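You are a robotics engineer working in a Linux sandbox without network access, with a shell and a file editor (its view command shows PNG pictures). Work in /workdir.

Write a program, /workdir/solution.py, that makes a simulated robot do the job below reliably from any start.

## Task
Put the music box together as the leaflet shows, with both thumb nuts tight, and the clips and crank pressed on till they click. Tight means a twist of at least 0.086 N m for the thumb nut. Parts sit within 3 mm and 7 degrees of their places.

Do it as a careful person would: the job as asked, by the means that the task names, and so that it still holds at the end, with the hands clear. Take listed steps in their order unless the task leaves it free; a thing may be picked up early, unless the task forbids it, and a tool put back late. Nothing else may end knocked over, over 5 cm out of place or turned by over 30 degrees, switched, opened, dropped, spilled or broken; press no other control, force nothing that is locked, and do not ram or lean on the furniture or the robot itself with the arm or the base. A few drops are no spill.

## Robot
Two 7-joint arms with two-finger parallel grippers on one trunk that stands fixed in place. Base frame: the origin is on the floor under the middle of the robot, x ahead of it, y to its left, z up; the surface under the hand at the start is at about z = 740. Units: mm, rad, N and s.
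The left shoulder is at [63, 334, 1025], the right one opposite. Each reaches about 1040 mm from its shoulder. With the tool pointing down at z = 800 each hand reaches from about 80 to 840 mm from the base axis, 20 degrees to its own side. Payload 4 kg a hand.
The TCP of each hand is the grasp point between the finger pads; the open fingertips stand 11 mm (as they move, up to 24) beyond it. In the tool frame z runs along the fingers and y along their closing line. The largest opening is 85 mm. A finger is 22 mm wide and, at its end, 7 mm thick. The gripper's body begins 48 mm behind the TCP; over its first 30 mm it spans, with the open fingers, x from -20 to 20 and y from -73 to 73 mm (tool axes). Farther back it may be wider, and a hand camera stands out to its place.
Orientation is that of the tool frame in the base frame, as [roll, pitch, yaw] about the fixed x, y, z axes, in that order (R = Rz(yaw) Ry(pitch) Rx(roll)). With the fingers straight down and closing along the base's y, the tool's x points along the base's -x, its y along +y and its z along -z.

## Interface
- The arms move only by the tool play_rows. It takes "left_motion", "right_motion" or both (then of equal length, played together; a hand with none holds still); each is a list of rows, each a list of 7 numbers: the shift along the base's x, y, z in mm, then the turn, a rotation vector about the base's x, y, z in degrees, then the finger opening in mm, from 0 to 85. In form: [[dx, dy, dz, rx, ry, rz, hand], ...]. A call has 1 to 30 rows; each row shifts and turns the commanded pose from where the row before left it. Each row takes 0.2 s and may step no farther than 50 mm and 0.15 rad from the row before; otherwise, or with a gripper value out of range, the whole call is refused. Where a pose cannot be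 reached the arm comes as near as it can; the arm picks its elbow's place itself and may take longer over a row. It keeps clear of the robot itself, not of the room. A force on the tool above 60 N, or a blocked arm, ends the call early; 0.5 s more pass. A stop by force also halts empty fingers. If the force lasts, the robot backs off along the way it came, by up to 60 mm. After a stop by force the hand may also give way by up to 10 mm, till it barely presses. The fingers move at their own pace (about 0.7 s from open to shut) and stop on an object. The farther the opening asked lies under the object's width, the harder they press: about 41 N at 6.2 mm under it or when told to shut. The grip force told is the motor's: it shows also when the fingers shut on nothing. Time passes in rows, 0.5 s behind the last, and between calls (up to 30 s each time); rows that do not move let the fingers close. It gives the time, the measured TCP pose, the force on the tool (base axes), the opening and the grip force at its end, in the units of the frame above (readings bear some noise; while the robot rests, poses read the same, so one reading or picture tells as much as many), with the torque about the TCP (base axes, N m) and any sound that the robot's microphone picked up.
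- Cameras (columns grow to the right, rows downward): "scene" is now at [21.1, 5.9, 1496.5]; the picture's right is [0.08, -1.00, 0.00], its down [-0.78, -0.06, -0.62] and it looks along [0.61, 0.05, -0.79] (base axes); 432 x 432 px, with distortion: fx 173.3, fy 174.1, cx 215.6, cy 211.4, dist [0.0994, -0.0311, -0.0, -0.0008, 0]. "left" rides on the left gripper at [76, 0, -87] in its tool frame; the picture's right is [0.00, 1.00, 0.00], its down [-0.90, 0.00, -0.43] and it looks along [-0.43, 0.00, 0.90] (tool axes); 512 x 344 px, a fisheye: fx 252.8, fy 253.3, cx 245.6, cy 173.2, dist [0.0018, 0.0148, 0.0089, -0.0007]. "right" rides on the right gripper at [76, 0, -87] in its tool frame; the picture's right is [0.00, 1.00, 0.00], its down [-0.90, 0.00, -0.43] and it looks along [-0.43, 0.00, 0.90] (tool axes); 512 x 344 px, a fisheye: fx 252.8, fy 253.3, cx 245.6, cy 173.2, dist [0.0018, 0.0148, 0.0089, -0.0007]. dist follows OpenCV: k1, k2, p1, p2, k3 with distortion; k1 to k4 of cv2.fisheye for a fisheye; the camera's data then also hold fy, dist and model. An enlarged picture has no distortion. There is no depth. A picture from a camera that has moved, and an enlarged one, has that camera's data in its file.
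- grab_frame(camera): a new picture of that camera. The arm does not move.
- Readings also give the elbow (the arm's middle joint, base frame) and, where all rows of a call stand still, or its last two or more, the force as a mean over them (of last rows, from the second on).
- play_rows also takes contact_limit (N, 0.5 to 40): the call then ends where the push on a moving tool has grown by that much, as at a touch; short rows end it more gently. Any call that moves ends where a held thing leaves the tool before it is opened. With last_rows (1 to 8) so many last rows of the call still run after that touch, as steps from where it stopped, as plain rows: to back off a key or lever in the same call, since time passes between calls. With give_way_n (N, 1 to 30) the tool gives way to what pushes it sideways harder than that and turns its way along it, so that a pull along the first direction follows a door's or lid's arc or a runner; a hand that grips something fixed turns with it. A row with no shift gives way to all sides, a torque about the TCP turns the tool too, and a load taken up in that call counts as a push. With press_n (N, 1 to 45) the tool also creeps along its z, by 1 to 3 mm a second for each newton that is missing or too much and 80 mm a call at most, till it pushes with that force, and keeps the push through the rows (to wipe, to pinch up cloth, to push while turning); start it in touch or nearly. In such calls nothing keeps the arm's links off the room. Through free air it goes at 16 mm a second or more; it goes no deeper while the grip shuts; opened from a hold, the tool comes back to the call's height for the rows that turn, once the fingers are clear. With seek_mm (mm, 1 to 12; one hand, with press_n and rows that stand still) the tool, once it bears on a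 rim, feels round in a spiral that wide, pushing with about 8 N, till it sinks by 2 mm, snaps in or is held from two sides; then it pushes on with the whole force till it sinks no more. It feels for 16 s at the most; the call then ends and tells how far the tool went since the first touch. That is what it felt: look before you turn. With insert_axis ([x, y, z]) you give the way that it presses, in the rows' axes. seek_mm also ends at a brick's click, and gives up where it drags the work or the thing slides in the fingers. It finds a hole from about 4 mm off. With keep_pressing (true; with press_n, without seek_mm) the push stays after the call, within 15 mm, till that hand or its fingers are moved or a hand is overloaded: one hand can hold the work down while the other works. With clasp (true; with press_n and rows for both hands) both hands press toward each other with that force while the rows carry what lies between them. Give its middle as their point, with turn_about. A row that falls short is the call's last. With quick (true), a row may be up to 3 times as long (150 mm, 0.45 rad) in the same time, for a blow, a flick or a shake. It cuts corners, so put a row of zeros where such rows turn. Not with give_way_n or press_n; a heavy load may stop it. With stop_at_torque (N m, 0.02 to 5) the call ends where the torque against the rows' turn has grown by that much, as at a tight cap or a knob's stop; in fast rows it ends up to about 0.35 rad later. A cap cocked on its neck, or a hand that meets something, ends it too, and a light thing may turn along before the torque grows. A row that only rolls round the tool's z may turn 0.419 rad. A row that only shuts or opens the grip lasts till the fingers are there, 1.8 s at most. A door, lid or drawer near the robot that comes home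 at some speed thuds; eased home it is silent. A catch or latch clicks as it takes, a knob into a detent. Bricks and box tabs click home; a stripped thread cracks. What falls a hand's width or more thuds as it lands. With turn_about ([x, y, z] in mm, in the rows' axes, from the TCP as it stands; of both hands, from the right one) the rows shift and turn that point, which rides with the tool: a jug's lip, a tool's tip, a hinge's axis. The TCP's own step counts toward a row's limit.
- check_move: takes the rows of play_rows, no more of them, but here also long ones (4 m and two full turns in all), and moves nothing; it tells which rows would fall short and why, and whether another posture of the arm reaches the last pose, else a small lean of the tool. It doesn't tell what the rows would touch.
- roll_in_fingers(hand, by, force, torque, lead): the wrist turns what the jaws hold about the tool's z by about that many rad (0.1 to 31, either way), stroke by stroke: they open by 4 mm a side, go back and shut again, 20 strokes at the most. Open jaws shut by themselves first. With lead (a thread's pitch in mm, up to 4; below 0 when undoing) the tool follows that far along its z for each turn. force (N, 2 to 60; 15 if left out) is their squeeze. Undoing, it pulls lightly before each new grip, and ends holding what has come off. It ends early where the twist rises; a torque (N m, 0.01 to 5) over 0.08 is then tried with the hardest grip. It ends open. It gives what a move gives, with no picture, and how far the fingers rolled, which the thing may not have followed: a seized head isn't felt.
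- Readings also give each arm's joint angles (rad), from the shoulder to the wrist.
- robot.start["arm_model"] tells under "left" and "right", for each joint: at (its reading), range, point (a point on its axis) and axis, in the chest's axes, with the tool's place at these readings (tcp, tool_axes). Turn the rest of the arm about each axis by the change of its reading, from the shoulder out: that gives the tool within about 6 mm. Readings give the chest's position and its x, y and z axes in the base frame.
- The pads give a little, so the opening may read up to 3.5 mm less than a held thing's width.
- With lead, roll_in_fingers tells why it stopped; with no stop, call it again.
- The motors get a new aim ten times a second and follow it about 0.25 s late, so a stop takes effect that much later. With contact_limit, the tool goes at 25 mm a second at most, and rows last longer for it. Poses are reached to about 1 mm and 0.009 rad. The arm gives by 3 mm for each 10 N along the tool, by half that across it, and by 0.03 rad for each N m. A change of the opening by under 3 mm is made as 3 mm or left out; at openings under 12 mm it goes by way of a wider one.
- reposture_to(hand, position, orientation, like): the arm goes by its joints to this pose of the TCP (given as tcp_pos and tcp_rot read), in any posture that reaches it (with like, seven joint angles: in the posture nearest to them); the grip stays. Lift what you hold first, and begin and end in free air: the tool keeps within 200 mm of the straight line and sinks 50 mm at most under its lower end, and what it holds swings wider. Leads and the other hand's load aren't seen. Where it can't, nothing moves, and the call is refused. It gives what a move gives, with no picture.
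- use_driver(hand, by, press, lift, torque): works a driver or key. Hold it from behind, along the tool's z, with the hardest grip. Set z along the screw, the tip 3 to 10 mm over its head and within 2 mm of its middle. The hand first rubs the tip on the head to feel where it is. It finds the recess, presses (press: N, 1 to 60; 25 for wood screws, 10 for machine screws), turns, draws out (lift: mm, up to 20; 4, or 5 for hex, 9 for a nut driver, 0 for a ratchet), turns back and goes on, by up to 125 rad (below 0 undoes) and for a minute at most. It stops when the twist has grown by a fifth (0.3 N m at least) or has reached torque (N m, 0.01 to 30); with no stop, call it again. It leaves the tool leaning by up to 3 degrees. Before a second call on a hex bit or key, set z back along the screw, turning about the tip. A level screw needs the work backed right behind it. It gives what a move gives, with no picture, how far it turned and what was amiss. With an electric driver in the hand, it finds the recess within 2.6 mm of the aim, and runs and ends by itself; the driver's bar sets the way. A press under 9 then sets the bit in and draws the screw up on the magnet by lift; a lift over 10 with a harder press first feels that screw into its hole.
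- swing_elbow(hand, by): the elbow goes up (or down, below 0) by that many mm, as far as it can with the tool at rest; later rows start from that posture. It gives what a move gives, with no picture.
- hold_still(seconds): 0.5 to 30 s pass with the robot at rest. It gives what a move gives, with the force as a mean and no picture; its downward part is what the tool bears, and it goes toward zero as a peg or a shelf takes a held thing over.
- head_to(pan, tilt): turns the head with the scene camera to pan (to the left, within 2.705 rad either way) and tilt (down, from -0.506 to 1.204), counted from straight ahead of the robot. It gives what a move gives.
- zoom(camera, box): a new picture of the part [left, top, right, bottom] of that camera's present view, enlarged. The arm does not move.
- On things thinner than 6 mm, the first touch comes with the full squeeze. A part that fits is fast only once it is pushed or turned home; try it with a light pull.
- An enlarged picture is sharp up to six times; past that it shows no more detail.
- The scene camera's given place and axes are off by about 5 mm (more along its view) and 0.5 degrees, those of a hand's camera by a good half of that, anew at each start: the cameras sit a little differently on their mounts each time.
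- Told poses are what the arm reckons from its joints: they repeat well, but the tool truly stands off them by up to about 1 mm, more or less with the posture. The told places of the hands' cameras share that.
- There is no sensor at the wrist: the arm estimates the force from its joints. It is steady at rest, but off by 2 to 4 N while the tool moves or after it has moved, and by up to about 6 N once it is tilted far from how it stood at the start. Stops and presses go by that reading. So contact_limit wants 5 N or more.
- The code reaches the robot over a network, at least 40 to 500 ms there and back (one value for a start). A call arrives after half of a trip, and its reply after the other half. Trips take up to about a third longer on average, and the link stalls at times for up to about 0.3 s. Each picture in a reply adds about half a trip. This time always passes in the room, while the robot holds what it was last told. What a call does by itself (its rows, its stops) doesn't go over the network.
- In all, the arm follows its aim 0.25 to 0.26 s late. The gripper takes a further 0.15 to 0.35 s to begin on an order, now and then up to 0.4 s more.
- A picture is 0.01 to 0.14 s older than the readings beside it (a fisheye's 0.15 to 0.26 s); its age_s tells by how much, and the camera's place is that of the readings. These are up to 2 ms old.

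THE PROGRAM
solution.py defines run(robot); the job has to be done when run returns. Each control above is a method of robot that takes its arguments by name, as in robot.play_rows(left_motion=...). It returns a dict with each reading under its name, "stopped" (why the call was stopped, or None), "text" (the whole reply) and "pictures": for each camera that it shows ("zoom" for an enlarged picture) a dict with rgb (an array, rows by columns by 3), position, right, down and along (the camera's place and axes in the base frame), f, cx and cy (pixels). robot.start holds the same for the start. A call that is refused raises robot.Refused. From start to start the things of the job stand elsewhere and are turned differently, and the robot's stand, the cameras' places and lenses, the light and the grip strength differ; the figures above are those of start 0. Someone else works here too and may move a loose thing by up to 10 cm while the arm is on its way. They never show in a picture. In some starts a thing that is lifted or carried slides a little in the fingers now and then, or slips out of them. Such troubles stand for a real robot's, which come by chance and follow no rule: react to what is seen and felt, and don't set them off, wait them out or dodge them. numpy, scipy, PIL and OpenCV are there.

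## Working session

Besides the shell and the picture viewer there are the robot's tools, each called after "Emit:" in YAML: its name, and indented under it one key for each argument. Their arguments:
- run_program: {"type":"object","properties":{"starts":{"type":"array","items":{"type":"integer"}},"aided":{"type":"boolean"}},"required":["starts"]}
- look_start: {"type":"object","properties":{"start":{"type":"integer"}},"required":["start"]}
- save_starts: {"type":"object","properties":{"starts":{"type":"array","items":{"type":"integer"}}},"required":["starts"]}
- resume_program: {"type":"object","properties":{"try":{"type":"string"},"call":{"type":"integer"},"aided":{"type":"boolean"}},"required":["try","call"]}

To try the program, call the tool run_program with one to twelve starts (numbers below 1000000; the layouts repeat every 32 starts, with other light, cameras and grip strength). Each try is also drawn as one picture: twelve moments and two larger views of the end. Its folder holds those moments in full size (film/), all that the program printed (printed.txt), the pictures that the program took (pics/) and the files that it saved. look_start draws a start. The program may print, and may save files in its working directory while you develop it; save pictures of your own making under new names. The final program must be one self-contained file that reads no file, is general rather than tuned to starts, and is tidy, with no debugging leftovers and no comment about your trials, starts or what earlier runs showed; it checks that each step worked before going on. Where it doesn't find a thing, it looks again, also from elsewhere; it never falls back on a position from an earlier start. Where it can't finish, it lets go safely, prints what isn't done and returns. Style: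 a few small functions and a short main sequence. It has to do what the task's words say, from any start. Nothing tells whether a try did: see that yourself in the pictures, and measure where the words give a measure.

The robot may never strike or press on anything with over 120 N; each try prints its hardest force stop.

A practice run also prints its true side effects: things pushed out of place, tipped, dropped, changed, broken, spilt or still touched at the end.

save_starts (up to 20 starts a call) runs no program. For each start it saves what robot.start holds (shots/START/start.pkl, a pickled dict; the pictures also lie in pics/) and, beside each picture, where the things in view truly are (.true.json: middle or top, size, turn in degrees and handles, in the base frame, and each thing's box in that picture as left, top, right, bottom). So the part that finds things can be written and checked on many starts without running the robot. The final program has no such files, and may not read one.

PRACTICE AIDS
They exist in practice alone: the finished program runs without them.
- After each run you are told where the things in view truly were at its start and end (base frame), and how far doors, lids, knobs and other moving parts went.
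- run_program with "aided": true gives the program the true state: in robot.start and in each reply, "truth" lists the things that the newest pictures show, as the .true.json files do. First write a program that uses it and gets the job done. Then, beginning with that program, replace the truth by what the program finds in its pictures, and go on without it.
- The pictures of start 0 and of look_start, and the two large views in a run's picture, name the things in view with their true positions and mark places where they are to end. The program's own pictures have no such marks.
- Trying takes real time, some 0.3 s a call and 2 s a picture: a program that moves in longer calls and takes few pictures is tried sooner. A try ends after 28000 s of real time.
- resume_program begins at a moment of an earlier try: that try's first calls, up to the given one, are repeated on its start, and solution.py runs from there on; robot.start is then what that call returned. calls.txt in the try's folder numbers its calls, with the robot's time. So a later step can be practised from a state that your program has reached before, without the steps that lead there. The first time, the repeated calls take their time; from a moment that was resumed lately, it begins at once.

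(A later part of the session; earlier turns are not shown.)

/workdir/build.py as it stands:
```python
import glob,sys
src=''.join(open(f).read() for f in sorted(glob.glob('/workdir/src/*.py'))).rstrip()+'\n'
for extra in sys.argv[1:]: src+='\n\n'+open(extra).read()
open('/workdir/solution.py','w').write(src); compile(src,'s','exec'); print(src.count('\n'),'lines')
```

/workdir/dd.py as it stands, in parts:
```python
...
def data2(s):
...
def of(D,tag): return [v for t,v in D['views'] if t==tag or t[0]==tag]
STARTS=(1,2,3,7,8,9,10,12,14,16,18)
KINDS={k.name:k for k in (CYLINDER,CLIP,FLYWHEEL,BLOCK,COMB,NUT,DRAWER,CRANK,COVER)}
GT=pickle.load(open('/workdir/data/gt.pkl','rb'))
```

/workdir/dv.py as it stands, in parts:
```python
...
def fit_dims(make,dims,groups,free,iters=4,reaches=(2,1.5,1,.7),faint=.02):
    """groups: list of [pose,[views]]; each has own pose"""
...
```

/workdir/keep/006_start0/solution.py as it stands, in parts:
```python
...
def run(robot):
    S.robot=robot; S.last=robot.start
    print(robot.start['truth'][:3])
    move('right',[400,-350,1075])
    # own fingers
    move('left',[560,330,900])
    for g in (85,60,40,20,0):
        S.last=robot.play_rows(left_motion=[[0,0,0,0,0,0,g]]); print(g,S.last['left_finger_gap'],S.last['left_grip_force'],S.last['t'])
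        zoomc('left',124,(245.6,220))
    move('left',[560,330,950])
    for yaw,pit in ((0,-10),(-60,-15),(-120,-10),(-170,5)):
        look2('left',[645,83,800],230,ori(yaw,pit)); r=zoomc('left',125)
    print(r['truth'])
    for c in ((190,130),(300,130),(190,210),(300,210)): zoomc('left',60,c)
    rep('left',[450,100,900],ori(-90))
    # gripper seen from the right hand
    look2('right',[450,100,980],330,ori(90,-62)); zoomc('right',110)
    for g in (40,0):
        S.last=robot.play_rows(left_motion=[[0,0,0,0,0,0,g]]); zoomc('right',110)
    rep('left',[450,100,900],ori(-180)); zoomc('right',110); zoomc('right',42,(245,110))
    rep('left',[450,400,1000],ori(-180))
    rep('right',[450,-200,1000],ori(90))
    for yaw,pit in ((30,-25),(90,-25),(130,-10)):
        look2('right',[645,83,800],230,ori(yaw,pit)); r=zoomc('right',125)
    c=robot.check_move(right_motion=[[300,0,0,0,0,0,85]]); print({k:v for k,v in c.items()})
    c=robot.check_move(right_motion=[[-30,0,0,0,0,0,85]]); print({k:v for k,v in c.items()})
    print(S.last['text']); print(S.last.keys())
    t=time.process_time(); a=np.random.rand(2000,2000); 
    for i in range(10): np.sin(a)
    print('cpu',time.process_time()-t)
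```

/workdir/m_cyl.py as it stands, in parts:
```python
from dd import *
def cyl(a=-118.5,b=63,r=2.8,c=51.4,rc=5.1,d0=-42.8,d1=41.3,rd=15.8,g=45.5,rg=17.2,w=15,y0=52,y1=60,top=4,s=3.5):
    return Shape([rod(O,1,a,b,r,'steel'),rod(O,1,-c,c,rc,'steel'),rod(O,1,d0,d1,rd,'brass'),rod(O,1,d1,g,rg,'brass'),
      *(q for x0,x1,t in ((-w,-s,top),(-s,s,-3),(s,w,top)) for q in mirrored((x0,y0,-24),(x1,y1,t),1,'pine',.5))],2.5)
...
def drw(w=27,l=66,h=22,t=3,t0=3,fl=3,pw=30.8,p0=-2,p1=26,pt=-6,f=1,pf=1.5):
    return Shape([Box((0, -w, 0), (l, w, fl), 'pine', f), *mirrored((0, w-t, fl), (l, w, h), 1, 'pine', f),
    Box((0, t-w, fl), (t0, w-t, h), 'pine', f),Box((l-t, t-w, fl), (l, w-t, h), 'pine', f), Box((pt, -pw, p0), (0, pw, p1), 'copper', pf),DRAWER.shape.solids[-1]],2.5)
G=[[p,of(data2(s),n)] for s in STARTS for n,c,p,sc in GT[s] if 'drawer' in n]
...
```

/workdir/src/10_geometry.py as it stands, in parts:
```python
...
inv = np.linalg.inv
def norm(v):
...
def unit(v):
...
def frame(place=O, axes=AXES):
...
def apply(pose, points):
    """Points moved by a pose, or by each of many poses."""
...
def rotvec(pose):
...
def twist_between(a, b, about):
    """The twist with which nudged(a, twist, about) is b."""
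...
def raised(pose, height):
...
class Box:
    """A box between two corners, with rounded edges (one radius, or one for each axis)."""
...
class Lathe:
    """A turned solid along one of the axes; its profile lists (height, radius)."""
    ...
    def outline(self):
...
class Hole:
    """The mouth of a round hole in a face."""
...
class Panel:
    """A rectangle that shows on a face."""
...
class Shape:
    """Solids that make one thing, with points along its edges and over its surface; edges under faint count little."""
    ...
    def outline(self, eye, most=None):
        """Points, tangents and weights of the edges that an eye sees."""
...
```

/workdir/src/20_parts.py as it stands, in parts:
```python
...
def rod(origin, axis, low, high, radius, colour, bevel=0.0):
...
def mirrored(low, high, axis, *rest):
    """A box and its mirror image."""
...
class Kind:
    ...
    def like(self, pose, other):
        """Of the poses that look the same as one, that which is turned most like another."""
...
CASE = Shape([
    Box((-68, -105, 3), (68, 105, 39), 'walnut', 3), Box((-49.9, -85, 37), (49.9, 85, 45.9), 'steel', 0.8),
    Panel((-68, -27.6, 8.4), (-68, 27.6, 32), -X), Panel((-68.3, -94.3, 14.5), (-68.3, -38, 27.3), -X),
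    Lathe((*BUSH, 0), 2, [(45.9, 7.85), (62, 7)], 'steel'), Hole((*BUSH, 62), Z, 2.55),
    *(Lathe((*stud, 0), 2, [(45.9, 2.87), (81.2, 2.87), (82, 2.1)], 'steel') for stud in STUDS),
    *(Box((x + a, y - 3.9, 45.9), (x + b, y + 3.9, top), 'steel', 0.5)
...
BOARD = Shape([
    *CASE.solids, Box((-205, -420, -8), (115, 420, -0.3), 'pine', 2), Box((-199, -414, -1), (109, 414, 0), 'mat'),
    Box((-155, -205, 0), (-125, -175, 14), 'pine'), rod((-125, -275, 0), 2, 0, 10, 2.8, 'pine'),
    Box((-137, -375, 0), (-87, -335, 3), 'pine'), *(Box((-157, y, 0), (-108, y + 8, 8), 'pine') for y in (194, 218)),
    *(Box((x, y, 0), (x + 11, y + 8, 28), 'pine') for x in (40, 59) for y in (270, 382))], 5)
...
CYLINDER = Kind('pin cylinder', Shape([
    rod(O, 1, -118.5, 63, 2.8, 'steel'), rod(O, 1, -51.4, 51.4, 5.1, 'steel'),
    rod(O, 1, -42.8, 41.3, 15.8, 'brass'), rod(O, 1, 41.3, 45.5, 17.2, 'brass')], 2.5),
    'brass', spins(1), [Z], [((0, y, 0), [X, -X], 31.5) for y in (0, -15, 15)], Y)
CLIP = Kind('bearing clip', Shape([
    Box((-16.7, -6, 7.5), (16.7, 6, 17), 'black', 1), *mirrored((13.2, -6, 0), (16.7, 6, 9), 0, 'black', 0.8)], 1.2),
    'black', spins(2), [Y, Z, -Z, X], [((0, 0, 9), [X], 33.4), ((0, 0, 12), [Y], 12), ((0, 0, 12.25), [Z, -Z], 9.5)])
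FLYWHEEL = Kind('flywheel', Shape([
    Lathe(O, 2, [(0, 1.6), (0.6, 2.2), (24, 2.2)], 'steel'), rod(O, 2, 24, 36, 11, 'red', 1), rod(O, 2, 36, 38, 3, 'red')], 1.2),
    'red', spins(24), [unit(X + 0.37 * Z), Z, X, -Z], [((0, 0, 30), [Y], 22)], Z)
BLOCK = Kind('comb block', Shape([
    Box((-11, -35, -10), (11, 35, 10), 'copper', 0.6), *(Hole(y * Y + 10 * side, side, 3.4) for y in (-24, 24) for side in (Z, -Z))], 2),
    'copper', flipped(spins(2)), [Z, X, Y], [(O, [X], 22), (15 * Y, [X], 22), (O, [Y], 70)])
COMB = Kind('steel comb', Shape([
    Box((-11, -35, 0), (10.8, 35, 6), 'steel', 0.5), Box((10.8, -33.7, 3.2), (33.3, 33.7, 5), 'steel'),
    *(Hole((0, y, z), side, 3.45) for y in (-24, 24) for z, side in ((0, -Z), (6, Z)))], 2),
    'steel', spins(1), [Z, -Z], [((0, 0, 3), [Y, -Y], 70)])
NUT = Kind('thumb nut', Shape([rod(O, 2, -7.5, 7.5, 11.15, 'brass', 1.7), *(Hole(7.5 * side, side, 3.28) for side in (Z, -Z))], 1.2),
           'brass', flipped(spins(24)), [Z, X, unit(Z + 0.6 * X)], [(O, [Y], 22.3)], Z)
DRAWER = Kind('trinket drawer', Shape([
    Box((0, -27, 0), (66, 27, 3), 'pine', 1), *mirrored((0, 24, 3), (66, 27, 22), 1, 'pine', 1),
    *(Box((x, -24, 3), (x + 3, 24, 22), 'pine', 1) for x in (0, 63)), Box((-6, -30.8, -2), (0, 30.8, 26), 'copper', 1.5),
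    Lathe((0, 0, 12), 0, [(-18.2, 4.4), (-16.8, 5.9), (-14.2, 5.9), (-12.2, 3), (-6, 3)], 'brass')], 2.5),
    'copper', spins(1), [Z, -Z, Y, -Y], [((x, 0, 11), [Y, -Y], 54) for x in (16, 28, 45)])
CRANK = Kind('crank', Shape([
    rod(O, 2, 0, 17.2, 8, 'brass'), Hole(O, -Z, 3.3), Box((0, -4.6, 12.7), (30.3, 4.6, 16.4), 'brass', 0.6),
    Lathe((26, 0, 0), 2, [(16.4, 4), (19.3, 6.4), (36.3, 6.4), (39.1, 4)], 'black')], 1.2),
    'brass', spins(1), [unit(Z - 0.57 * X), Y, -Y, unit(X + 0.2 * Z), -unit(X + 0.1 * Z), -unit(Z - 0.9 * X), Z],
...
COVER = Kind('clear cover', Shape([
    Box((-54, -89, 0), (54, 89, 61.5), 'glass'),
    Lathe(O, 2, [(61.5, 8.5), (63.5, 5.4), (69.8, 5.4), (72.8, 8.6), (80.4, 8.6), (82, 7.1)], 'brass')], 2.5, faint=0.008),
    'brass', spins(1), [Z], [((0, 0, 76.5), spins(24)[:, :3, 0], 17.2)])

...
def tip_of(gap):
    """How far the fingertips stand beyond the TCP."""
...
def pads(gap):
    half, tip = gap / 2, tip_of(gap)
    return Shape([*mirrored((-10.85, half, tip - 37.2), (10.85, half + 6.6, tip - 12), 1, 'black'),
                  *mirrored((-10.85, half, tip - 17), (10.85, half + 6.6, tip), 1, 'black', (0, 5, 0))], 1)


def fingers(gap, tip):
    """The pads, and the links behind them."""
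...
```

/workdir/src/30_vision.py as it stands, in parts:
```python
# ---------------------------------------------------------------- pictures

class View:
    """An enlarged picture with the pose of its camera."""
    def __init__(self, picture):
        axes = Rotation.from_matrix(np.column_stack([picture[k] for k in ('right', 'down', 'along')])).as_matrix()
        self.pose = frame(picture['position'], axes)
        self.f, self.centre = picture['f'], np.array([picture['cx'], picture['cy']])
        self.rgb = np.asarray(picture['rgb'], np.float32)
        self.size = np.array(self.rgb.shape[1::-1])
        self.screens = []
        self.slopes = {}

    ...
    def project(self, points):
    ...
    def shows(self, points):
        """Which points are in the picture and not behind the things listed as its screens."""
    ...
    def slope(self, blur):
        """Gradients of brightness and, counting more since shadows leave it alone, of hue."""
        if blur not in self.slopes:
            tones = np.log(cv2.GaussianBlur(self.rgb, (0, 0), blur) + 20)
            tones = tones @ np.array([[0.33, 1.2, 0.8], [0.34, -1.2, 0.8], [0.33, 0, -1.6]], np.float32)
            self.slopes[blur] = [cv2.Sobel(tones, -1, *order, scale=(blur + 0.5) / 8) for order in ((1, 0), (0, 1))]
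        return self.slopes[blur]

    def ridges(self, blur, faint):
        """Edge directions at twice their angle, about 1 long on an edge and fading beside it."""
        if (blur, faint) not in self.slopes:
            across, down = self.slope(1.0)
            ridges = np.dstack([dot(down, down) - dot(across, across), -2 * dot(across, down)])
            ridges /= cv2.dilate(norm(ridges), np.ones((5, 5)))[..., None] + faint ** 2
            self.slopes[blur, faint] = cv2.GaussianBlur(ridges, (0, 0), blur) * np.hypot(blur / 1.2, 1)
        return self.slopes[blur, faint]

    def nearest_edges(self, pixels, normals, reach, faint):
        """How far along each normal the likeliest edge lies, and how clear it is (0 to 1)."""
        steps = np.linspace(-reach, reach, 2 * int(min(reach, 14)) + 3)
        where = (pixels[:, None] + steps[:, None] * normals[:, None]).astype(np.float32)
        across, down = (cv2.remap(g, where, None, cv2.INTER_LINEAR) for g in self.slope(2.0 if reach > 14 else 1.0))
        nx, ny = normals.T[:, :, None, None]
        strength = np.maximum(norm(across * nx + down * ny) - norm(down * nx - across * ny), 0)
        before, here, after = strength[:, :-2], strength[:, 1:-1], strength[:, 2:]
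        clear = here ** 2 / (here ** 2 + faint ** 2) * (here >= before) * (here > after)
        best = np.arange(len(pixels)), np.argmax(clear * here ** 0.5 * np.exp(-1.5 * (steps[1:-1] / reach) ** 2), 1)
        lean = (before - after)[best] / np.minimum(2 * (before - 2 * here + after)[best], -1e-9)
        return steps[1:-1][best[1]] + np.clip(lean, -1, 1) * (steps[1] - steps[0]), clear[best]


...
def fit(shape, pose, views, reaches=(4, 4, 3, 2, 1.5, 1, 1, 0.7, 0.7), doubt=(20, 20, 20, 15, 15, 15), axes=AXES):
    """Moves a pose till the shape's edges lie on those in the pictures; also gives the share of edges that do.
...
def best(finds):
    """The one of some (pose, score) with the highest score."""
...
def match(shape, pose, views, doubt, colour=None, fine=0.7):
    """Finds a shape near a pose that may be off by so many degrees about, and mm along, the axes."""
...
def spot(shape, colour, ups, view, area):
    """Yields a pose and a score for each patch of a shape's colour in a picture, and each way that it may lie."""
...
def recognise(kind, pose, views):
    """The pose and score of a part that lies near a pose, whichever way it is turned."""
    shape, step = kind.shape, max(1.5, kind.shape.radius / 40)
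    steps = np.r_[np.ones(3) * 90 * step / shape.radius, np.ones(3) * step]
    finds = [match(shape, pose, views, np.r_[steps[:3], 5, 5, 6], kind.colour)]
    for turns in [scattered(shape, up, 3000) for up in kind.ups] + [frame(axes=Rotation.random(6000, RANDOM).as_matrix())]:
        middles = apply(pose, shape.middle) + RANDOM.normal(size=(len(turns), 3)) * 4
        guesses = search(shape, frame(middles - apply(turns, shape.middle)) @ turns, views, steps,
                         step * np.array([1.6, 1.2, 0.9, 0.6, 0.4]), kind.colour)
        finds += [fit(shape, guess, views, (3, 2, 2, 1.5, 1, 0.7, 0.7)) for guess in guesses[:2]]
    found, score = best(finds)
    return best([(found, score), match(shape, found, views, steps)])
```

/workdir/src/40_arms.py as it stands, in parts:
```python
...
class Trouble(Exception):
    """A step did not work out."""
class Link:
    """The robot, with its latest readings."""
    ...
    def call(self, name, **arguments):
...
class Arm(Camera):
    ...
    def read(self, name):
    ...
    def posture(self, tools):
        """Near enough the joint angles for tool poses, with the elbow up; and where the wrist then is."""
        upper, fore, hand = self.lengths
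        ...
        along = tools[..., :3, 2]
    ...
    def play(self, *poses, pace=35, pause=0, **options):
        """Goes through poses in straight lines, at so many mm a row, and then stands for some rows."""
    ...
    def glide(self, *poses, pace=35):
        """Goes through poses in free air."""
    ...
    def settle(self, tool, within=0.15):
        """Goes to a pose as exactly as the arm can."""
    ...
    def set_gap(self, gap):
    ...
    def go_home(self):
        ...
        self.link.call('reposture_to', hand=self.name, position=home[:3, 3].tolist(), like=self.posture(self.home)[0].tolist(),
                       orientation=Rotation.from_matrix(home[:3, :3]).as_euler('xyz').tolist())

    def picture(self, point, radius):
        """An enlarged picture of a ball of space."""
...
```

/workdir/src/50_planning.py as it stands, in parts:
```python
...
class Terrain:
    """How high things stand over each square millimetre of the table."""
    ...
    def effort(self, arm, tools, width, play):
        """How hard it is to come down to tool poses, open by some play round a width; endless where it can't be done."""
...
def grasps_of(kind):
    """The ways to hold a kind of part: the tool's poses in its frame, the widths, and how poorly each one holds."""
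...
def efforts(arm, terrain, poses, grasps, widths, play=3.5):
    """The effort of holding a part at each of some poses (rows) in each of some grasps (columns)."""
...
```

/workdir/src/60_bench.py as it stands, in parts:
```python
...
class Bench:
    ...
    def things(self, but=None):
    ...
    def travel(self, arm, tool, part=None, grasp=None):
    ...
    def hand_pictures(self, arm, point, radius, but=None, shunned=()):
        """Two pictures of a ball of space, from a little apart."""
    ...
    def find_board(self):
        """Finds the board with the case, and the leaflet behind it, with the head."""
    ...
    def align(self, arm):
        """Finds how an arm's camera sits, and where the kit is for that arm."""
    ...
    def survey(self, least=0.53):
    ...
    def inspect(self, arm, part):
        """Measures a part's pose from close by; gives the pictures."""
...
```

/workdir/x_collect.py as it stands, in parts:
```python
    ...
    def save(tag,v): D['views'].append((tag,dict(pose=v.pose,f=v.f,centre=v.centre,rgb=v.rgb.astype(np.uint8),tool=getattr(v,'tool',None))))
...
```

View /workdir/v/a.png

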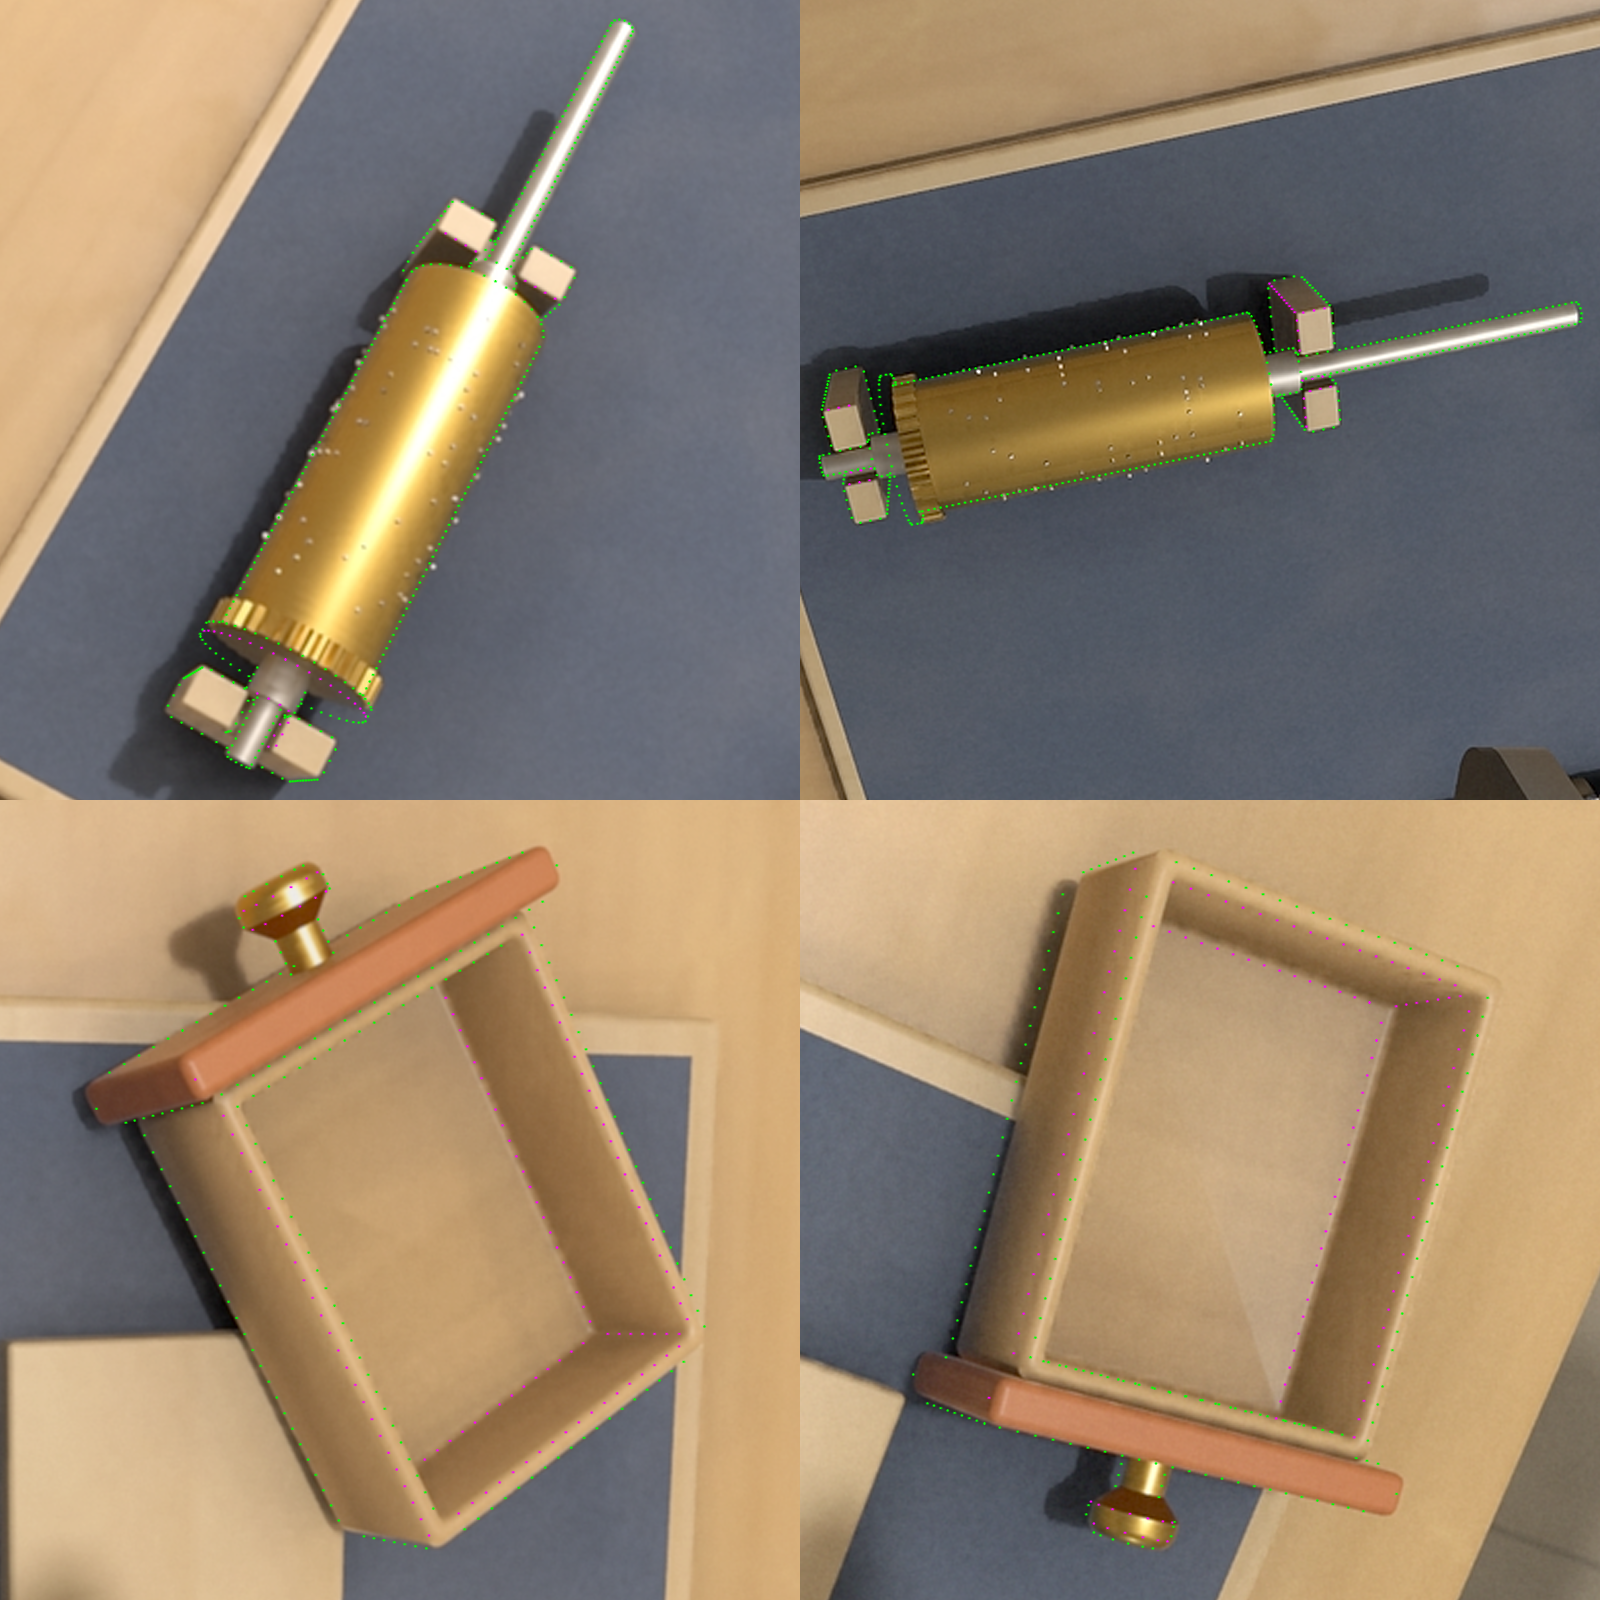

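```bash
cd /workdir && rm v/a.png; sed -i 's/d0=-42.8,d1=41.3,rd=15.8,g=45.5,rg=17.2/d0=-42,d1=36,rd=15.5,g=42,rg=17/; s/DRAWER.shape.solids\[-1\]\],2.5)/DRAWER.shape.solids[-1]],2.5,.012)/' m_cyl.py && python3 m_cyl.py
```

```text
[[34.0, 34.0, 183.0], [62.0, 84.0, 28.0]]
a=-118.94(0.09) b=64.35(0.05) r=2.54(0.01) c=51.54(0.06) rc=5.25(0.02) d0=-42.34(0.04) d1=38.14(0.04) rd=15.49(0.01) g=43.07(0.04) rg=17.89(0.03) w=15.13(0.02) y0=51.87(0.04) y1=60.32(0.04) top=4.03(0.09) s=4.16(0.04) 
scores [0.75 0.78 0.76 0.74 0.76 0.75 0.78 0.74 0.76 0.76 0.78]
[23.45 25.58 24.58 23.86 24.4  24.66 23.62 23.29 24.1  23.96 23.44]
w=27.17(0.03) l=65.73(0.08) h=22.10(0.08) t=3.08(0.03) t0=2.67(0.04) fl=2.36(0.10) pw=31.09(0.05) p0=-2.00(0.23) p1=26.69(0.09) pt=-6.59(0.05) f=1.45(0.08) pf=2.58(0.12) 
scores [0.75 0.78 0.77 0.81 0.75 0.78 0.76 0.62 0.72 0.81 0.77]
```

```bash
cd /workdir && cat > t2.py <<'E'
from dd import *
import inspect
def dflt(f): return {k:float(v.default) for k,v in inspect.signature(f).parameters.items()}
def mk(gamma):
    def slope(self, blur):
        if blur not in self.slopes:
            tones = cv2.GaussianBlur((self.rgb+20)**gamma, (0, 0), blur)
            top = cv2.dilate(tones, np.ones((int(6*blur+1),)*2))*gamma**.7
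            M=np.array([[0.33, 1.2, 0.8], [0.34, -1.2, 0.8], [0.33, 0, -1.6]], np.float32)
            self.slopes[blur] = [(cv2.Sobel(tones, -1, *order, scale=1.15*(blur + 0.5) / 8)/top)@M for order in ((1, 0), (0, 1))]
        return self.slopes[blur]
    return slope
def holder(a=15,h=14,r=2.6): return Shape([Box((-a,-a,0),(a,a,h),'pine',.8),Hole((0,0,h),Z,r)],2)
def block(a=11,b=35,h=10,r=3.4): return Shape([Box((-a,-b,-h),(a,b,h),'copper',.6),*(Hole(y*Y+h*s,s,r) for y in(-24,24) for s in (Z,-Z))],2)
def nut(r=11,h=7.5,bv=1.7,rh=3.3): return Shape([rod(O,2,-h,h,r,'brass',bv),Hole(h*Z,Z,rh)],1.2)
def clip(a=16.7,b=6,h=17,l=7.5,i=13.2): return Shape([Box((-a,-b,l),(a,b,h),'black',1),*mirrored((i,-b,0),(a,b,9),0,'black',.8)],1.2)
DD={s:data2(s) for s in STARTS[:8]}
for name,f in (('log',View.slope),('1',mk(1)),('1.5',mk(1.5)),('2.2',mk(2.2))):
    View.slope=f; print('==',name)
    for D in DD.values():
        for t,v in D['views']: v.slopes={}
    for m,nm,off in ((block,'comb block',10),(nut,'thumb nut',7.5),(clip,'bearing clip',0)):
        G=[[KINDS[n].like(p@frame(off*Z),frame()),of(DD[s],(n,c))] for s in DD for n,c,p,sc in GT[s] if n==nm]
        fit_dims(m,dflt(m),G,list(dflt(m)),reaches=(1.5,1,.7,.7))
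        if m is block:
            G=[[g[0],of(DD[s],'over')[:2]] for s,g in zip(DD,G)]; G=[[p,[v for v in V if v.shows(apply(p,BLOCK.shape.cloud)).all()]] for p,V in G]
            fit_dims(m,dflt(m),[g for g in G if g[1]],['a','b','r'],reaches=(3,2,1.5,1))
E
python3 t2.py | grep -v scores
```

```text
== log
a=11.05(0.01) b=35.02(0.02) h=9.85(0.04) r=3.39(0.01) 
a=11.14(0.08) b=34.77(0.15) r=2.50(0.06) 
r=11.02(0.01) h=7.49(0.03) bv=1.51(0.02) rh=3.25(0.01) 
a=16.64(0.02) b=6.00(0.02) h=16.76(0.03) l=7.52(0.03) i=13.25(0.02) 
== 1
a=11.01(0.01) b=35.00(0.02) h=9.92(0.04) r=3.60(0.01) 
a=11.05(0.07) b=35.00(0.13) r=3.06(0.05) 
r=11.05(0.01) h=7.56(0.03) bv=1.56(0.02) rh=3.35(0.01) 
a=16.67(0.02) b=6.01(0.02) h=16.87(0.03) l=7.57(0.03) i=13.25(0.02) 
== 1.5
a=10.99(0.01) b=34.99(0.02) h=9.96(0.04) r=3.66(0.01) 
a=11.00(0.06) b=35.01(0.13) r=3.16(0.05) 
r=11.06(0.01) h=7.58(0.03) bv=1.57(0.02) rh=3.36(0.01) 
a=16.68(0.02) b=6.02(0.02) h=16.88(0.03) l=7.56(0.03) i=13.25(0.02) 
== 2.2
a=10.98(0.01) b=34.98(0.02) h=10.01(0.04) r=3.71(0.01) 
a=10.82(0.06) b=34.98(0.13) r=3.25(0.13) 
r=11.07(0.01) h=7.60(0.03) bv=1.58(0.02) rh=3.38(0.02) 
a=16.68(0.02) b=6.02(0.02) h=16.92(0.03) l=7.58(0.03) i=13.25(0.02) 
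```

```bash
cd /workdir && python3 - <<'E'
p='src/30_vision.py'; s=open(p).read()
a=s.index("            tones = np.log(cv2.GaussianBlur(self.rgb, (0, 0), blur) + 20)"); b=s.index("        return self.slopes[blur]\n")
s=s[:a]+'''            tones = cv2.GaussianBlur((self.rgb + 20) ** 1.5, (0, 0), blur)
            gain = 0.11 * (blur + 0.5) / cv2.dilate(tones, np.ones((6 * blur + 1,) * 2))
            mix = np.array([[0.33, 1.2, 0.8], [0.34, -1.2, 0.8], [0.33, 0, -1.6]], np.float32)
            self.slopes[blur] = [cv2.Sobel(tones, -1, *order) * gain @ mix for order in ((1, 0), (0, 1))]
'''+s[b:]
s=s.replace("self.slope(1.0)","self.slope(1)").replace("self.slope(2.0 if reach > 14 else 1.0)","self.slope(2 if reach > 14 else 1)")
open(p,'w').write(s)
E
cat > m_all.py <<'E'
from dd import *
import inspect
def dflt(f): return {k:float(v.default) for k,v in inspect.signature(f).parameters.items()}
def cyl(a=-119,b=64,r=2.7,c=51.5,rc=5.1,d0=-42,d1=38,rd=15.2,g=43,rg=17.2):
    return Shape([rod(O,1,a,b,r,'steel'),rod(O,1,-c,c,rc,'steel'),rod(O,1,d0,d1,rd,'brass'),rod(O,1,d1,g,rg,'brass'),
      *(q for x0,x1,t in ((-15,-4.2,4),(-4.2,4.2,-3),(4.2,15,4)) for q in mirrored((x0,52,-24),(x1,60,t),1,'pine',.5))],2.5)
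def drw(w=27,l=66,h=22,t=3,t0=3,fl=2.5,pw=31,p0=-2,p1=26,pt=-6,f=1,pf=2):
    return Shape([Box((0, -w, 0), (l, w, fl), 'pine', f), *mirrored((0, w-t, fl), (l, w, h), 1, 'pine', f),
    Box((0, t-w, fl), (t0, w-t, h), 'pine', f),Box((l-t, t-w, fl), (l, w-t, h), 'pine', f), Box((pt, -pw, p0), (0, pw, p1), 'copper', pf),DRAWER.shape.solids[-1]],2.5,.012)
def fly(r=11,h0=24,h1=36,bv=1,rn=3,h2=38,rs=2.2): return Shape([Lathe(O, 2, [(0, 1.6), (0.6, rs), (h0, rs)], 'steel'), rod(O, 2, h0, h1, r, 'red', bv), rod(O, 2, h1, h2, rn, 'red')], 1.2)
def comb(a=11,b=35,h=6,t0=3.2,t1=5,tx=33.3,ty=33.7,r=3.5,hy=24): return Shape([Box((-a,-b,0),(a,b,h),'steel',.5),Box((a,-ty,t0),(tx,ty,t1),'steel'),*(Hole((0,y,h),Z,r) for y in(-hy,hy))],2)
def crank(r=8,h=17.2,w=4.6,a0=12.7,a1=16.4,l=30.3,hx=26,rh=6.4,top=39.1,re=4,bv=2.8): return Shape([rod(O,2,0,h,r,'brass'),Hole(O,-Z,3.3),Box((0,-w,a0),(l,w,a1),'brass',.6),Lathe((hx,0,0),2,[(a1,re),(a1+bv,rh),(top-bv,rh),(top,re)],'black')],1.2)
def cover(a=54,b=89,h=61.5,rk=8.6,rn=5.4,top=82,k0=72.8): return Shape([Box((-a,-b,0),(a,b,h),'glass'),Lathe(O,2,[(h,8.5),(h+2,rn),(k0-3,rn),(k0,rk),(top-1.6,rk),(top,rk-1.5)],'brass')],2.5,.008)
def case(a=68,b=105,z0=3,z1=39,f=3,pa=50,pb=85,ph=46,pf=.8,dw=27.6,d0=8.4,d1=32,br=7,br0=7.85,bh=62,hr=2.55,sr=2.9,sh=82,bx=-26,by=69,sx=-34,s0=16,s1=-32,px=18,p0=50,p1=-62,pw=13,pt=4,top=76,sl=3.3):
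    return Shape([Box((-a,-b,z0),(a,b,z1),'walnut',f),Box((-pa,-pb,37),(pa,pb,ph),'steel',pf),Panel((-a,-dw,d0),(-a,dw,d1),-X),Panel((-a-.3,-94.3,14.5),(-a-.3,-38,27.3),-X),
    Lathe((bx,by,0),2,[(ph,br0),(bh,br)],'steel'),Hole((bx,by,bh),Z,hr),*(Lathe((sx,y,0),2,[(ph,sr),(sh-.8,sr),(sh,sr-.8)],'steel') for y in (s0,s1)),
    *(Box((px+u,y-pt,ph),(px+v,y+pt,t),'steel',.5) for y in(p0,p1) for u,v,t in((-pw,-sl,top),(-sl,sl,67),(sl,pw,top)))],3)
def pad(w=10.85,t=6.6,l=37.2,f=5,half=42.5):
    tip=tip_of(85); return Shape([*mirrored((-w, half, tip - l), (w, half + t, tip - 12), 1, 'black'),*mirrored((-w, half, tip - 17), (w, half + t, tip), 1, 'black', (0, f, 0))], 1)
DD={s:data2(s) for s in STARTS}
for m,nm in ((cyl,'pin cylinder'),(drw,'trinket drawer'),(fly,'flywheel'),(comb,'steel comb'),(crank,'crank'),(cover,'clear cover')):
    G=[[DD[s]['case']@frame((55,330,24)) if m is cyl else p,of(DD[s],(n,c))] for s in DD for n,c,p,sc in GT[s] if n==nm]
    fit_dims(m,dflt(m),G,list(dflt(m)),reaches=(2,1.5,1,.7))
G=[[D['case'],of(D,'over')[1:2]] for D in DD.values()]+[[fit(CASE,D['case'],of(D,'over')[1:2]+of(D,'head')[1:2])[0],of(D,'over')[1:2]+of(D,'head')[1:2]] for s,D in DD.items() if s!=3]
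fit_dims(case,dflt(case),G,list(dflt(case)),reaches=(2,1.5,1,1))
G=[]
for D in DD.values():
    for v in of(D,'cal'):
        v.screens=[(Shape(mirrored((-12, 50, -60), (9, 70, 6), 1, 'black')), v.tool, 0)]; G.append([match(pads(85),v.tool,[v],(.3,.3,.3,3.5,3.5,3.5),fine=.5)[0],[v]])
fit_dims(pad,dflt(pad),G,['w','t','l','f'],reaches=(.7,.5,.5,.5))
q=np.array([np.r_[np.degrees(rotvec(inv(g[1][0].tool)@g[0])),(inv(g[1][0].tool)@g[0])[:3,3]] for g in G]); print(q.mean(0),q.std(0))
E
python3 m_all.py
```

```text
a=-118.90(0.08) b=64.14(0.05) r=2.22(0.01) c=51.39(0.05) rc=5.17(0.03) d0=-42.32(0.04) d1=38.00(0.04) rd=15.35(0.01) g=43.00(0.03) rg=17.78(0.03) 
scores [0.71 0.72 0.69 0.7  0.7  0.71 0.72 0.7  0.72 0.72 0.73]
w=27.04(0.03) l=65.72(0.07) h=22.40(0.06) t=2.94(0.03) t0=2.77(0.03) fl=2.18(0.07) pw=31.29(0.05) p0=-1.93(0.22) p1=26.91(0.08) pt=-6.40(0.04) f=1.61(0.06) pf=2.84(0.10) 
scores [0.75 0.79 0.76 0.82 0.78 0.76 0.79 0.58 0.76 0.81 0.77]
r=10.96(0.01) h0=23.65(0.19) h1=35.64(0.21) bv=0.99(0.02) rn=2.99(0.02) h2=37.58(0.23) rs=2.54(0.04) 
scores [0.91 0.9  0.92 0.92 0.89 0.89 0.89 0.9  0.89 0.91 0.92]
a=10.73(0.03) b=34.79(0.04) h=1.24(0.71) t0=0.49(0.71) t1=0.63(0.71) tx=33.31(0.04) ty=33.70(0.04) r=3.63(0.01) hy=23.93(0.03) 
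scores [0.88 0.89 0.89 0.88 0.89 0.87 0.87 0.88 0.88 0.86 0.88]
r=7.89(0.01) h=17.23(0.05) w=4.78(0.02) a0=12.68(0.05) a1=16.62(0.05) l=29.94(0.07) hx=25.93(0.04) rh=6.37(0.01) top=39.24(0.08) re=3.95(0.03) bv=3.29(0.04) 
scores [0.88 0.84 0.88 0.84 0.83 0.89 0.85 0.88 0.86 0.91 0.88]
a=53.65(0.06) b=88.58(0.09) h=63.14(0.24) rk=8.83(0.03) rn=5.40(2.00) top=83.83(0.27) k0=74.65(0.28) 
scores [0.87 0.88 0.91 0.84 0.88 0.89 0.84 0.87 0.86 0.89 0.84]
a=68.03(0.03) b=104.90(0.04) z0=3.89(0.20) z1=38.56(0.09) f=2.38(0.26) pa=49.08(0.03) pb=84.10(0.04) ph=44.75(0.10) pf=-1.86(0.20) dw=27.39(0.08) d0=6.40(0.12) d1=32.08(0.11) br=6.69(0.05) br0=7.93(0.07) bh=62.14(0.15) hr=2.52(0.04) sr=2.66(0.03) sh=82.15(0.18) bx=-25.91(0.06) by=68.87(0.05) sx=-34.05(0.06) s0=15.93(0.05) s1=-31.57(0.05) px=18.24(0.06) p0=49.76(0.05) p1=-62.08(0.05) pw=13.12(0.06) pt=3.75(0.03) top=75.49(0.16) sl=3.22(0.06) 
scores [0.9  0.9  0.9  0.9  0.9  0.91 0.91 0.9  0.91 0.91 0.91 0.88 0.85 0.89 0.87 0.88 0.87 0.87 0.88 0.87 0.89]
w=10.84(0.01) t=6.70(0.01) l=37.22(0.03) f=4.50(0.07) 
scores [0.88 0.9  0.86 0.85 0.87 0.84 0.88 0.83 0.88 0.84 0.89 0.81 0.9  0.86 0.86 0.84 0.91 0.81 0.84 0.81 0.89 0.79]
[ 0.06  0.01  0.06  0.45  0.   -1.06] [0.18 0.2  0.2  2.28 1.54 2.82]
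```

```bash
cd /workdir && python3 - <<'E'
p='src/20_parts.py'; s=open(p).read()
def rep(a,b):
    global s
    assert a in s,a
    s=s.replace(a,b)
rep("rod(O, 1, -118.5, 63, 2.8, 'steel')","rod(O, 1, -119, 64, 2.8, 'steel')")
rep("rod(O, 1, -42.8, 41.3, 15.8, 'brass'), rod(O, 1, 41.3, 45.5, 17.2, 'brass')","rod(O, 1, -42.2, 38, 15.2, 'brass'), rod(O, 1, 38, 43, 17.5, 'brass')")
rep("[X, -X], 31.5)","[X, -X], 30.4)")
rep("[(0, 1.6), (0.6, 2.2), (24, 2.2)]","[(0, 1.7), (0.6, 2.35), (24, 2.35)]")
rep("side, 3.4)","side, 3.6)"); rep("side, 3.45)","side, 3.6)"); rep("11.15, 'brass', 1.7)","11.05, 'brass', 1.55)"); rep("side, 3.28)","side, 3.35)"); rep("[Y], 22.3)","[Y], 22)")
rep("(-12.2, 3), (-6, 3)], 'brass')], 2.5),","(-12.2, 3), (-6, 3)], 'brass')], 2.5, faint=0.012),")
rep("Box((-6, -30.8, -2), (0, 30.8, 26), 'copper', 1.5)","Box((-6.2, -31, -2), (0, 31, 26.3), 'copper', 2)")
rep("rod(O, 2, 0, 17.2, 8, 'brass'), Hole(O, -Z, 3.3), Box((0, -4.6, 12.7), (30.3, 4.6, 16.4)","rod(O, 2, 0, 17.2, 7.95, 'brass'), Hole(O, -Z, 3.3), Box((0, -4.8, 12.7), (30, 4.8, 16.6)")
rep("[(16.4, 4), (19.3, 6.4), (36.3, 6.4), (39.1, 4)]","[(16.6, 4), (19.8, 6.4), (36, 6.4), (39.2, 4)]")
rep("Box((-54, -89, 0), (54, 89, 61.5), 'glass')","Box((-53.8, -88.8, 0), (53.8, 88.8, 61.5), 'glass')")
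rep("(72.8, 8.6), (80.4, 8.6), (82, 7.1)","(72.8, 8.8), (80.4, 8.8), (82, 7.3)"); rep("0], 17.2)])","0], 17.6)])")
rep("half + 6.6","half + 6.7"); rep("(0, 5, 0))","(0, 4.5, 0))")
open(p,'w').write(s)
p='src/30_vision.py'; s=open(p).read()
rep('''    found, score = best(finds)
    return best([(found, score), match(shape, found, views, steps)])''','''    area = apply(pose, shape.middle) * (1, 1, 0) + np.array([(-150, -150, -3), (150, 150, -3)])
    spotted, _ = best(spot(shape, kind.colour, kind.ups, views[0], area))
    finds += [match(shape, guess, views, np.r_[steps[:3], 4, 4, 6], kind.colour) for guess in (pose, spotted) if guess is not None]
    return best(finds + [match(shape, best(finds)[0], views, steps)])''')
rep("    finds = [match(shape, pose, views, np.r_[steps[:3], 5, 5, 6], kind.colour)]\n","    finds = []\n")
open(p,'w').write(s)
E
cat > src/70_skills.py <<'E'
# ---------------------------------------------------------------- taking and carrying

@dataclass(eq=False)
class Hold:
    """A part in a hand."""
    arm: Arm
    part: Part
    grasp: np.ndarray   # the tool's pose in the part's frame
    width: float

    def check(self):
        """Makes sure that the part is still between the fingers, and notes where that puts it."""
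        self.part.pose = self.arm.pose @ inv(self.grasp)
        if self.arm.read('finger_gap') < 3:
            raise Trouble(f'the {self.part.kind.name} is not in the fingers')

    def look(self):
        """Measures how the part sits in the fingers."""
        self.check()
        kind, expected = self.part.kind, self.part.pose
        views = [self.arm.picture(self.part.middle, kind.shape.radius + 4)]
        pose, score = fit(kind.shape, expected, views, (1.5, 1.5, 1, 0.7, 0.5, 0.4, 0.4), (3, 3, 3, 1, 1, 1))
        slid, slid_score = match(kind.shape, expected, views, (8, 8, 8, 3, 3, 3), fine=0.4)
        if slid_score > score + 0.03:
            pose, score = slid, slid_score
        self.part.pose = kind.like(pose, expected)
        self.grasp = inv(self.part.pose) @ views[0].tool
        return score

    def release(self, play=3.5):
        self.part.pose = self.arm.pose @ inv(self.grasp)
        self.arm.set_gap(self.width + 2 * play)


def take(bench, arm, part, grasp, width, views):
    """Comes down on a part, looks once more, shuts the fingers on it and lifts it."""
    kind, tool, terrain = part.kind, part.pose @ grasp, Terrain(bench.things())
    bench.travel(arm, raised(tool, 45))
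    views = [*views, arm.picture(part.middle, kind.shape.radius + 8)]
    pose, score = match(kind.shape, part.pose, views[-1:], (2, 2, 2, 1.5, 1.5, 0.7), fine=0.5)
    if score < 0.45:
        raise Trouble(f'the {kind.name} has been moved')
    part.pose = kind.like(pose, part.pose)
    tool = part.pose @ grasp
    arm.set_gap(width + 2 * min((7, 5, 3.5), key=lambda play: terrain.effort(arm, tool[None], width, play)[0]))
    arm.settle(raised(tool, 30), 0.5)
    arm.play(tool, pause=1, contact_limit=10)
    arm.set_gap(0)
    hold = Hold(arm, part, inv(part.pose) @ arm.pose, width)
    arm.glide(raised(tool, 45), pace=12)
    hold.look()
    return hold


def plan(bench, part, goal, fits=None):
    kind = part.kind
    grasps, widths, poorness = grasps_of(kind)
    if fits:
        poorness = poorness + fits(grasps)
    here, there, options = Terrain(bench.things()), Terrain(bench.things(part)), []
    for arm in bench.arms:
        taking = efforts(arm, here, part.pose @ kind.twins, grasps, widths)
        cost = taking + poorness + efforts(arm, there, goal @ kind.twins, grasps, widths).min(0)
        twin, index = np.unravel_index(np.argmin(cost), cost.shape)
        options.append((cost.min(), arm, kind.twins[twin] @ grasps[index], widths[index]))
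    return min(options, key=lambda option: option[0])


def sight_case(bench, hold, point):
    """Where the case is, as the camera of the hand that holds a part over it sees it."""
    view = hold.arm.picture(point, 110)
    view.screens += bench.screens(2)[1:]
    kit, score = match(CASE, frame(), [view], (0.3, 0.3, 0.4, 1.5, 1.5, 1.5), fine=0.5)
    return kit


E
cat > dbg.py <<'E'
# ---- development hooks (not part of the final program)
import pickle, time as _time, traceback
from PIL import Image
np.set_printoptions(precision=2,suppress=True,linewidth=200)
_LOG=open('log.txt','w'); _N=[0]; _CALLS=[0]; _T0=_time.process_time()
def log(*a): print(*a,file=_LOG,flush=True)
def brief(p): return f'{p[:3,3]} r{np.degrees(rotvec(p))}'
def _draw(view,items,size=512):
    im=(255*(view.rgb/255)**.75).astype(np.uint8); k=size/im.shape[0]; im=cv2.resize(im,None,fx=k,fy=k)
    for shape,pose in items:
        p,t,w=shape.outline(apply(inv(pose),view.eye)); p=apply(pose,p); s=view.shows(p)
        for (u,v),ww in zip((view.project(p[s])+.5)*k-.5,w[s]): cv2.circle(im,(int(u*16),int(v*16)),9,(0,255,0) if ww>.9 else (255,0,255),-1,cv2.LINE_AA,4)
    return im
def shot(view,items,name):
    _N[0]+=1; im=_draw(view,items); cv2.putText(im,f'{_N[0]} {name}',(4,18),0,.6,(255,255,0),2); Image.fromarray(im).save(f'd{_N[0]:03d}.jpg',quality=88); return _N[0]
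_NAMES={id(k.shape):k.name.split()[-1] for k in KIT}; _NAMES.update({id(CASE):'case',id(BOARD):'board'})
_depth=[0]
def _wrap(f):
    def g(shape,pose,views,*a,**k):
        _depth[0]+=1
        try: r=f(shape,pose,views,*a,**k)
        finally: _depth[0]-=1
        if _depth[0]==0:
            sh=getattr(shape,'shape',shape); nm=_NAMES.get(id(sh),'other')
            n=shot(views[-1],[(sh,r[0])],f'{nm} {r[1]:.2f}')
            kind=[k for k in KIT if k.shape is sh]; q=kind[0].like(r[0],pose) if kind else r[0]
            tw=twist_between(pose,q,apply(pose,sh.middle))
            log(f'  d{n} {f.__name__} {nm} {r[1]:.2f} at {apply(q,sh.middle)} moved {tw[3:]} {np.degrees(tw[:3])}')
            pickle.dump(dict(name=nm,prior=pose,pose=r[0],score=r[1],args=a,views=[dict(pose=v.pose,f=v.f,centre=v.centre,rgb=v.rgb.astype(np.uint8),tool=getattr(v,'tool',None),
              screens=[(s.boxes,s.rods,p,m) for s,p,m in v.screens]) for v in views]),open(f'd{n:03d}.pkl','wb')) if KEEP else 0
        return r
    return g
KEEP=True
match=_wrap(match); recognise=_wrap(recognise)
_call=Link.call
def _logged(self,name,**a):
    _CALLS[0]+=1
    try: r=_call(self,name,**a)
    except Trouble as t: log('  REFUSED',t); raise
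    if name not in('zoom','head_to'):
        side=a.get('hand') or ('left' if 'left_motion' in a else 'right'); arm=[x for x in _ARMS if x.name==side][0]
        rows=np.array(a.get(side+'_motion',[[0]*7])); opts={k:v for k,v in a.items() if k not in('left_motion','right_motion','position','orientation','like','hand')}
        extra={k:v for k,v in r.items() if not k.startswith(('left_','right_','chest','head')) and k not in('text','pictures','t','truth') and v}
        dj=(np.array(arm.read('joint angles'))-arm.posture(arm.pose)[0]+np.pi)%(2*np.pi)-np.pi
        log(f'{_CALLS[0]} {side[0]} {name[:4]} n{len(rows)} d{rows[:,:3].sum(0)} -> {arm.pose[:3,3]} F{np.array(arm.read("force")).round(1)} g{arm.read("finger_gap"):.1f}/{arm.read("grip_force"):.0f} dj{np.abs(dj).max():.2f}',opts or '',extra or '')
    return r
Link.call=_logged
_ARMS=[]; _ainit=Arm.__init__
def _ai(self,*a): _ainit(self,*a); _ARMS.append(self)
Arm.__init__=_ai
E
cat > x1.py <<'E'
def fetch(bench,kind,goal,fits=None):
    part=[p for p in bench.parts if p.kind is kind and not p.fitted][0]
    arm=min(bench.arms,key=lambda a:norm(apply(a.base,a.shoulder)-part.middle))
    views=bench.inspect(arm,part)
    cost,a2,grasp,width=plan(bench,part,goal,fits); log('PLAN',kind.name,cost,a2.name,brief(grasp),width)
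    if cost==np.inf: raise Trouble('no plan')
    if a2 is not arm:
        old=part.pose; views=bench.inspect(a2,part); part.pose=kind.like(part.pose,old)
    return take(bench,a2,part,grasp,width,views)
def bring(bench,hold,goal,back):
    arm,kind=hold.arm,hold.part.kind
    goals=goal@kind.twins; goal=goals[np.argmin(efforts(arm,Terrain(bench.things(hold.part)),goals,hold.grasp[None],np.array([hold.width])))]
    bench.travel(arm,frame(back+10*unit(back))@goal@hold.grasp,hold.part,hold.grasp)
    hold.look(); kit=sight_case(bench,hold,goal[:3,3])
    arm.settle(kit@frame(back+2*unit(back))@goal@hold.grasp)
    hold.look(); kit=sight_case(bench,hold,goal[:3,3])
    arm.settle(kit@frame(back+2*unit(back))@goal@hold.grasp)
    return kit@goal
def drop_in(bench,kind,goal,depth,fits=None):
    hold=fetch(bench,kind,goal,fits); arm=hold.arm
    g=bring(bench,hold,goal,depth*Z)
    r=arm.play(raised(g,-2)@hold.grasp,pace=2,contact_limit=7); log('INSERT',kind.name,brief(inv(g)@arm.pose@inv(hold.grasp)))
    return hold,g
def finish(bench,hold,goal):
    hold.release(); hold.arm.glide(raised(hold.arm.pose,45),pace=15); hold.part.fitted=True; hold.part.pose=goal
def run(robot):
    bench=Bench(robot)
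    try:
        bench.find_board(); bench.survey()
        for p in bench.parts: log(p.kind.name,p.middle)
        for arm in bench.arms[::-1]: bench.align(arm)
        goal=frame((18,-6,70)); hold,g=drop_in(bench,CYLINDER,goal,11); log(bench.link.readings['text']); finish(bench,hold,goal)
        goal=frame((18,50,68.5)); hold,g=drop_in(bench,CLIP,goal,8)
        for f in (10,20,35):
            r=hold.arm.play(pause=6,press_n=f,insert_axis=[0,0,-1]); log('PRESS',brief(inv(g)@hold.arm.pose@inv(hold.grasp)))
        log(r['text']); hold.look(); finish(bench,hold,goal)
        goal=frame((-34,-8,56)); hold,g=drop_in(bench,BLOCK,goal,36); finish(bench,hold,goal)
        goal=frame((-34,-8,66)); hold,g=drop_in(bench,COMB,goal,16); finish(bench,hold,goal)
        goal=frame((-34,16,79.5)); hold,g=drop_in(bench,NUT,goal,10,lambda G:np.where((np.abs(G[:,2,2])>.999)&(norm(G[:,:2,3])<.1),0,np.inf))
        for i in range(3):
            r=bench.link.call('roll_in_fingers',hand=hold.arm.name,by=25,lead=1.0,torque=.15); log('ROLL',brief(inv(g)@hold.arm.pose@inv(hold.grasp))); log(r['text'][:600])
        finish(bench,hold,goal)
        for v in bench.hand_pictures(hold.arm,60*Z,90): shot(v,[],'end')
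    except Exception: log(traceback.format_exc())
    log('cpu',_time.process_time()-_T0)
E
python3 build.py dbg.py x1.py
```

```text
1237 lines
```

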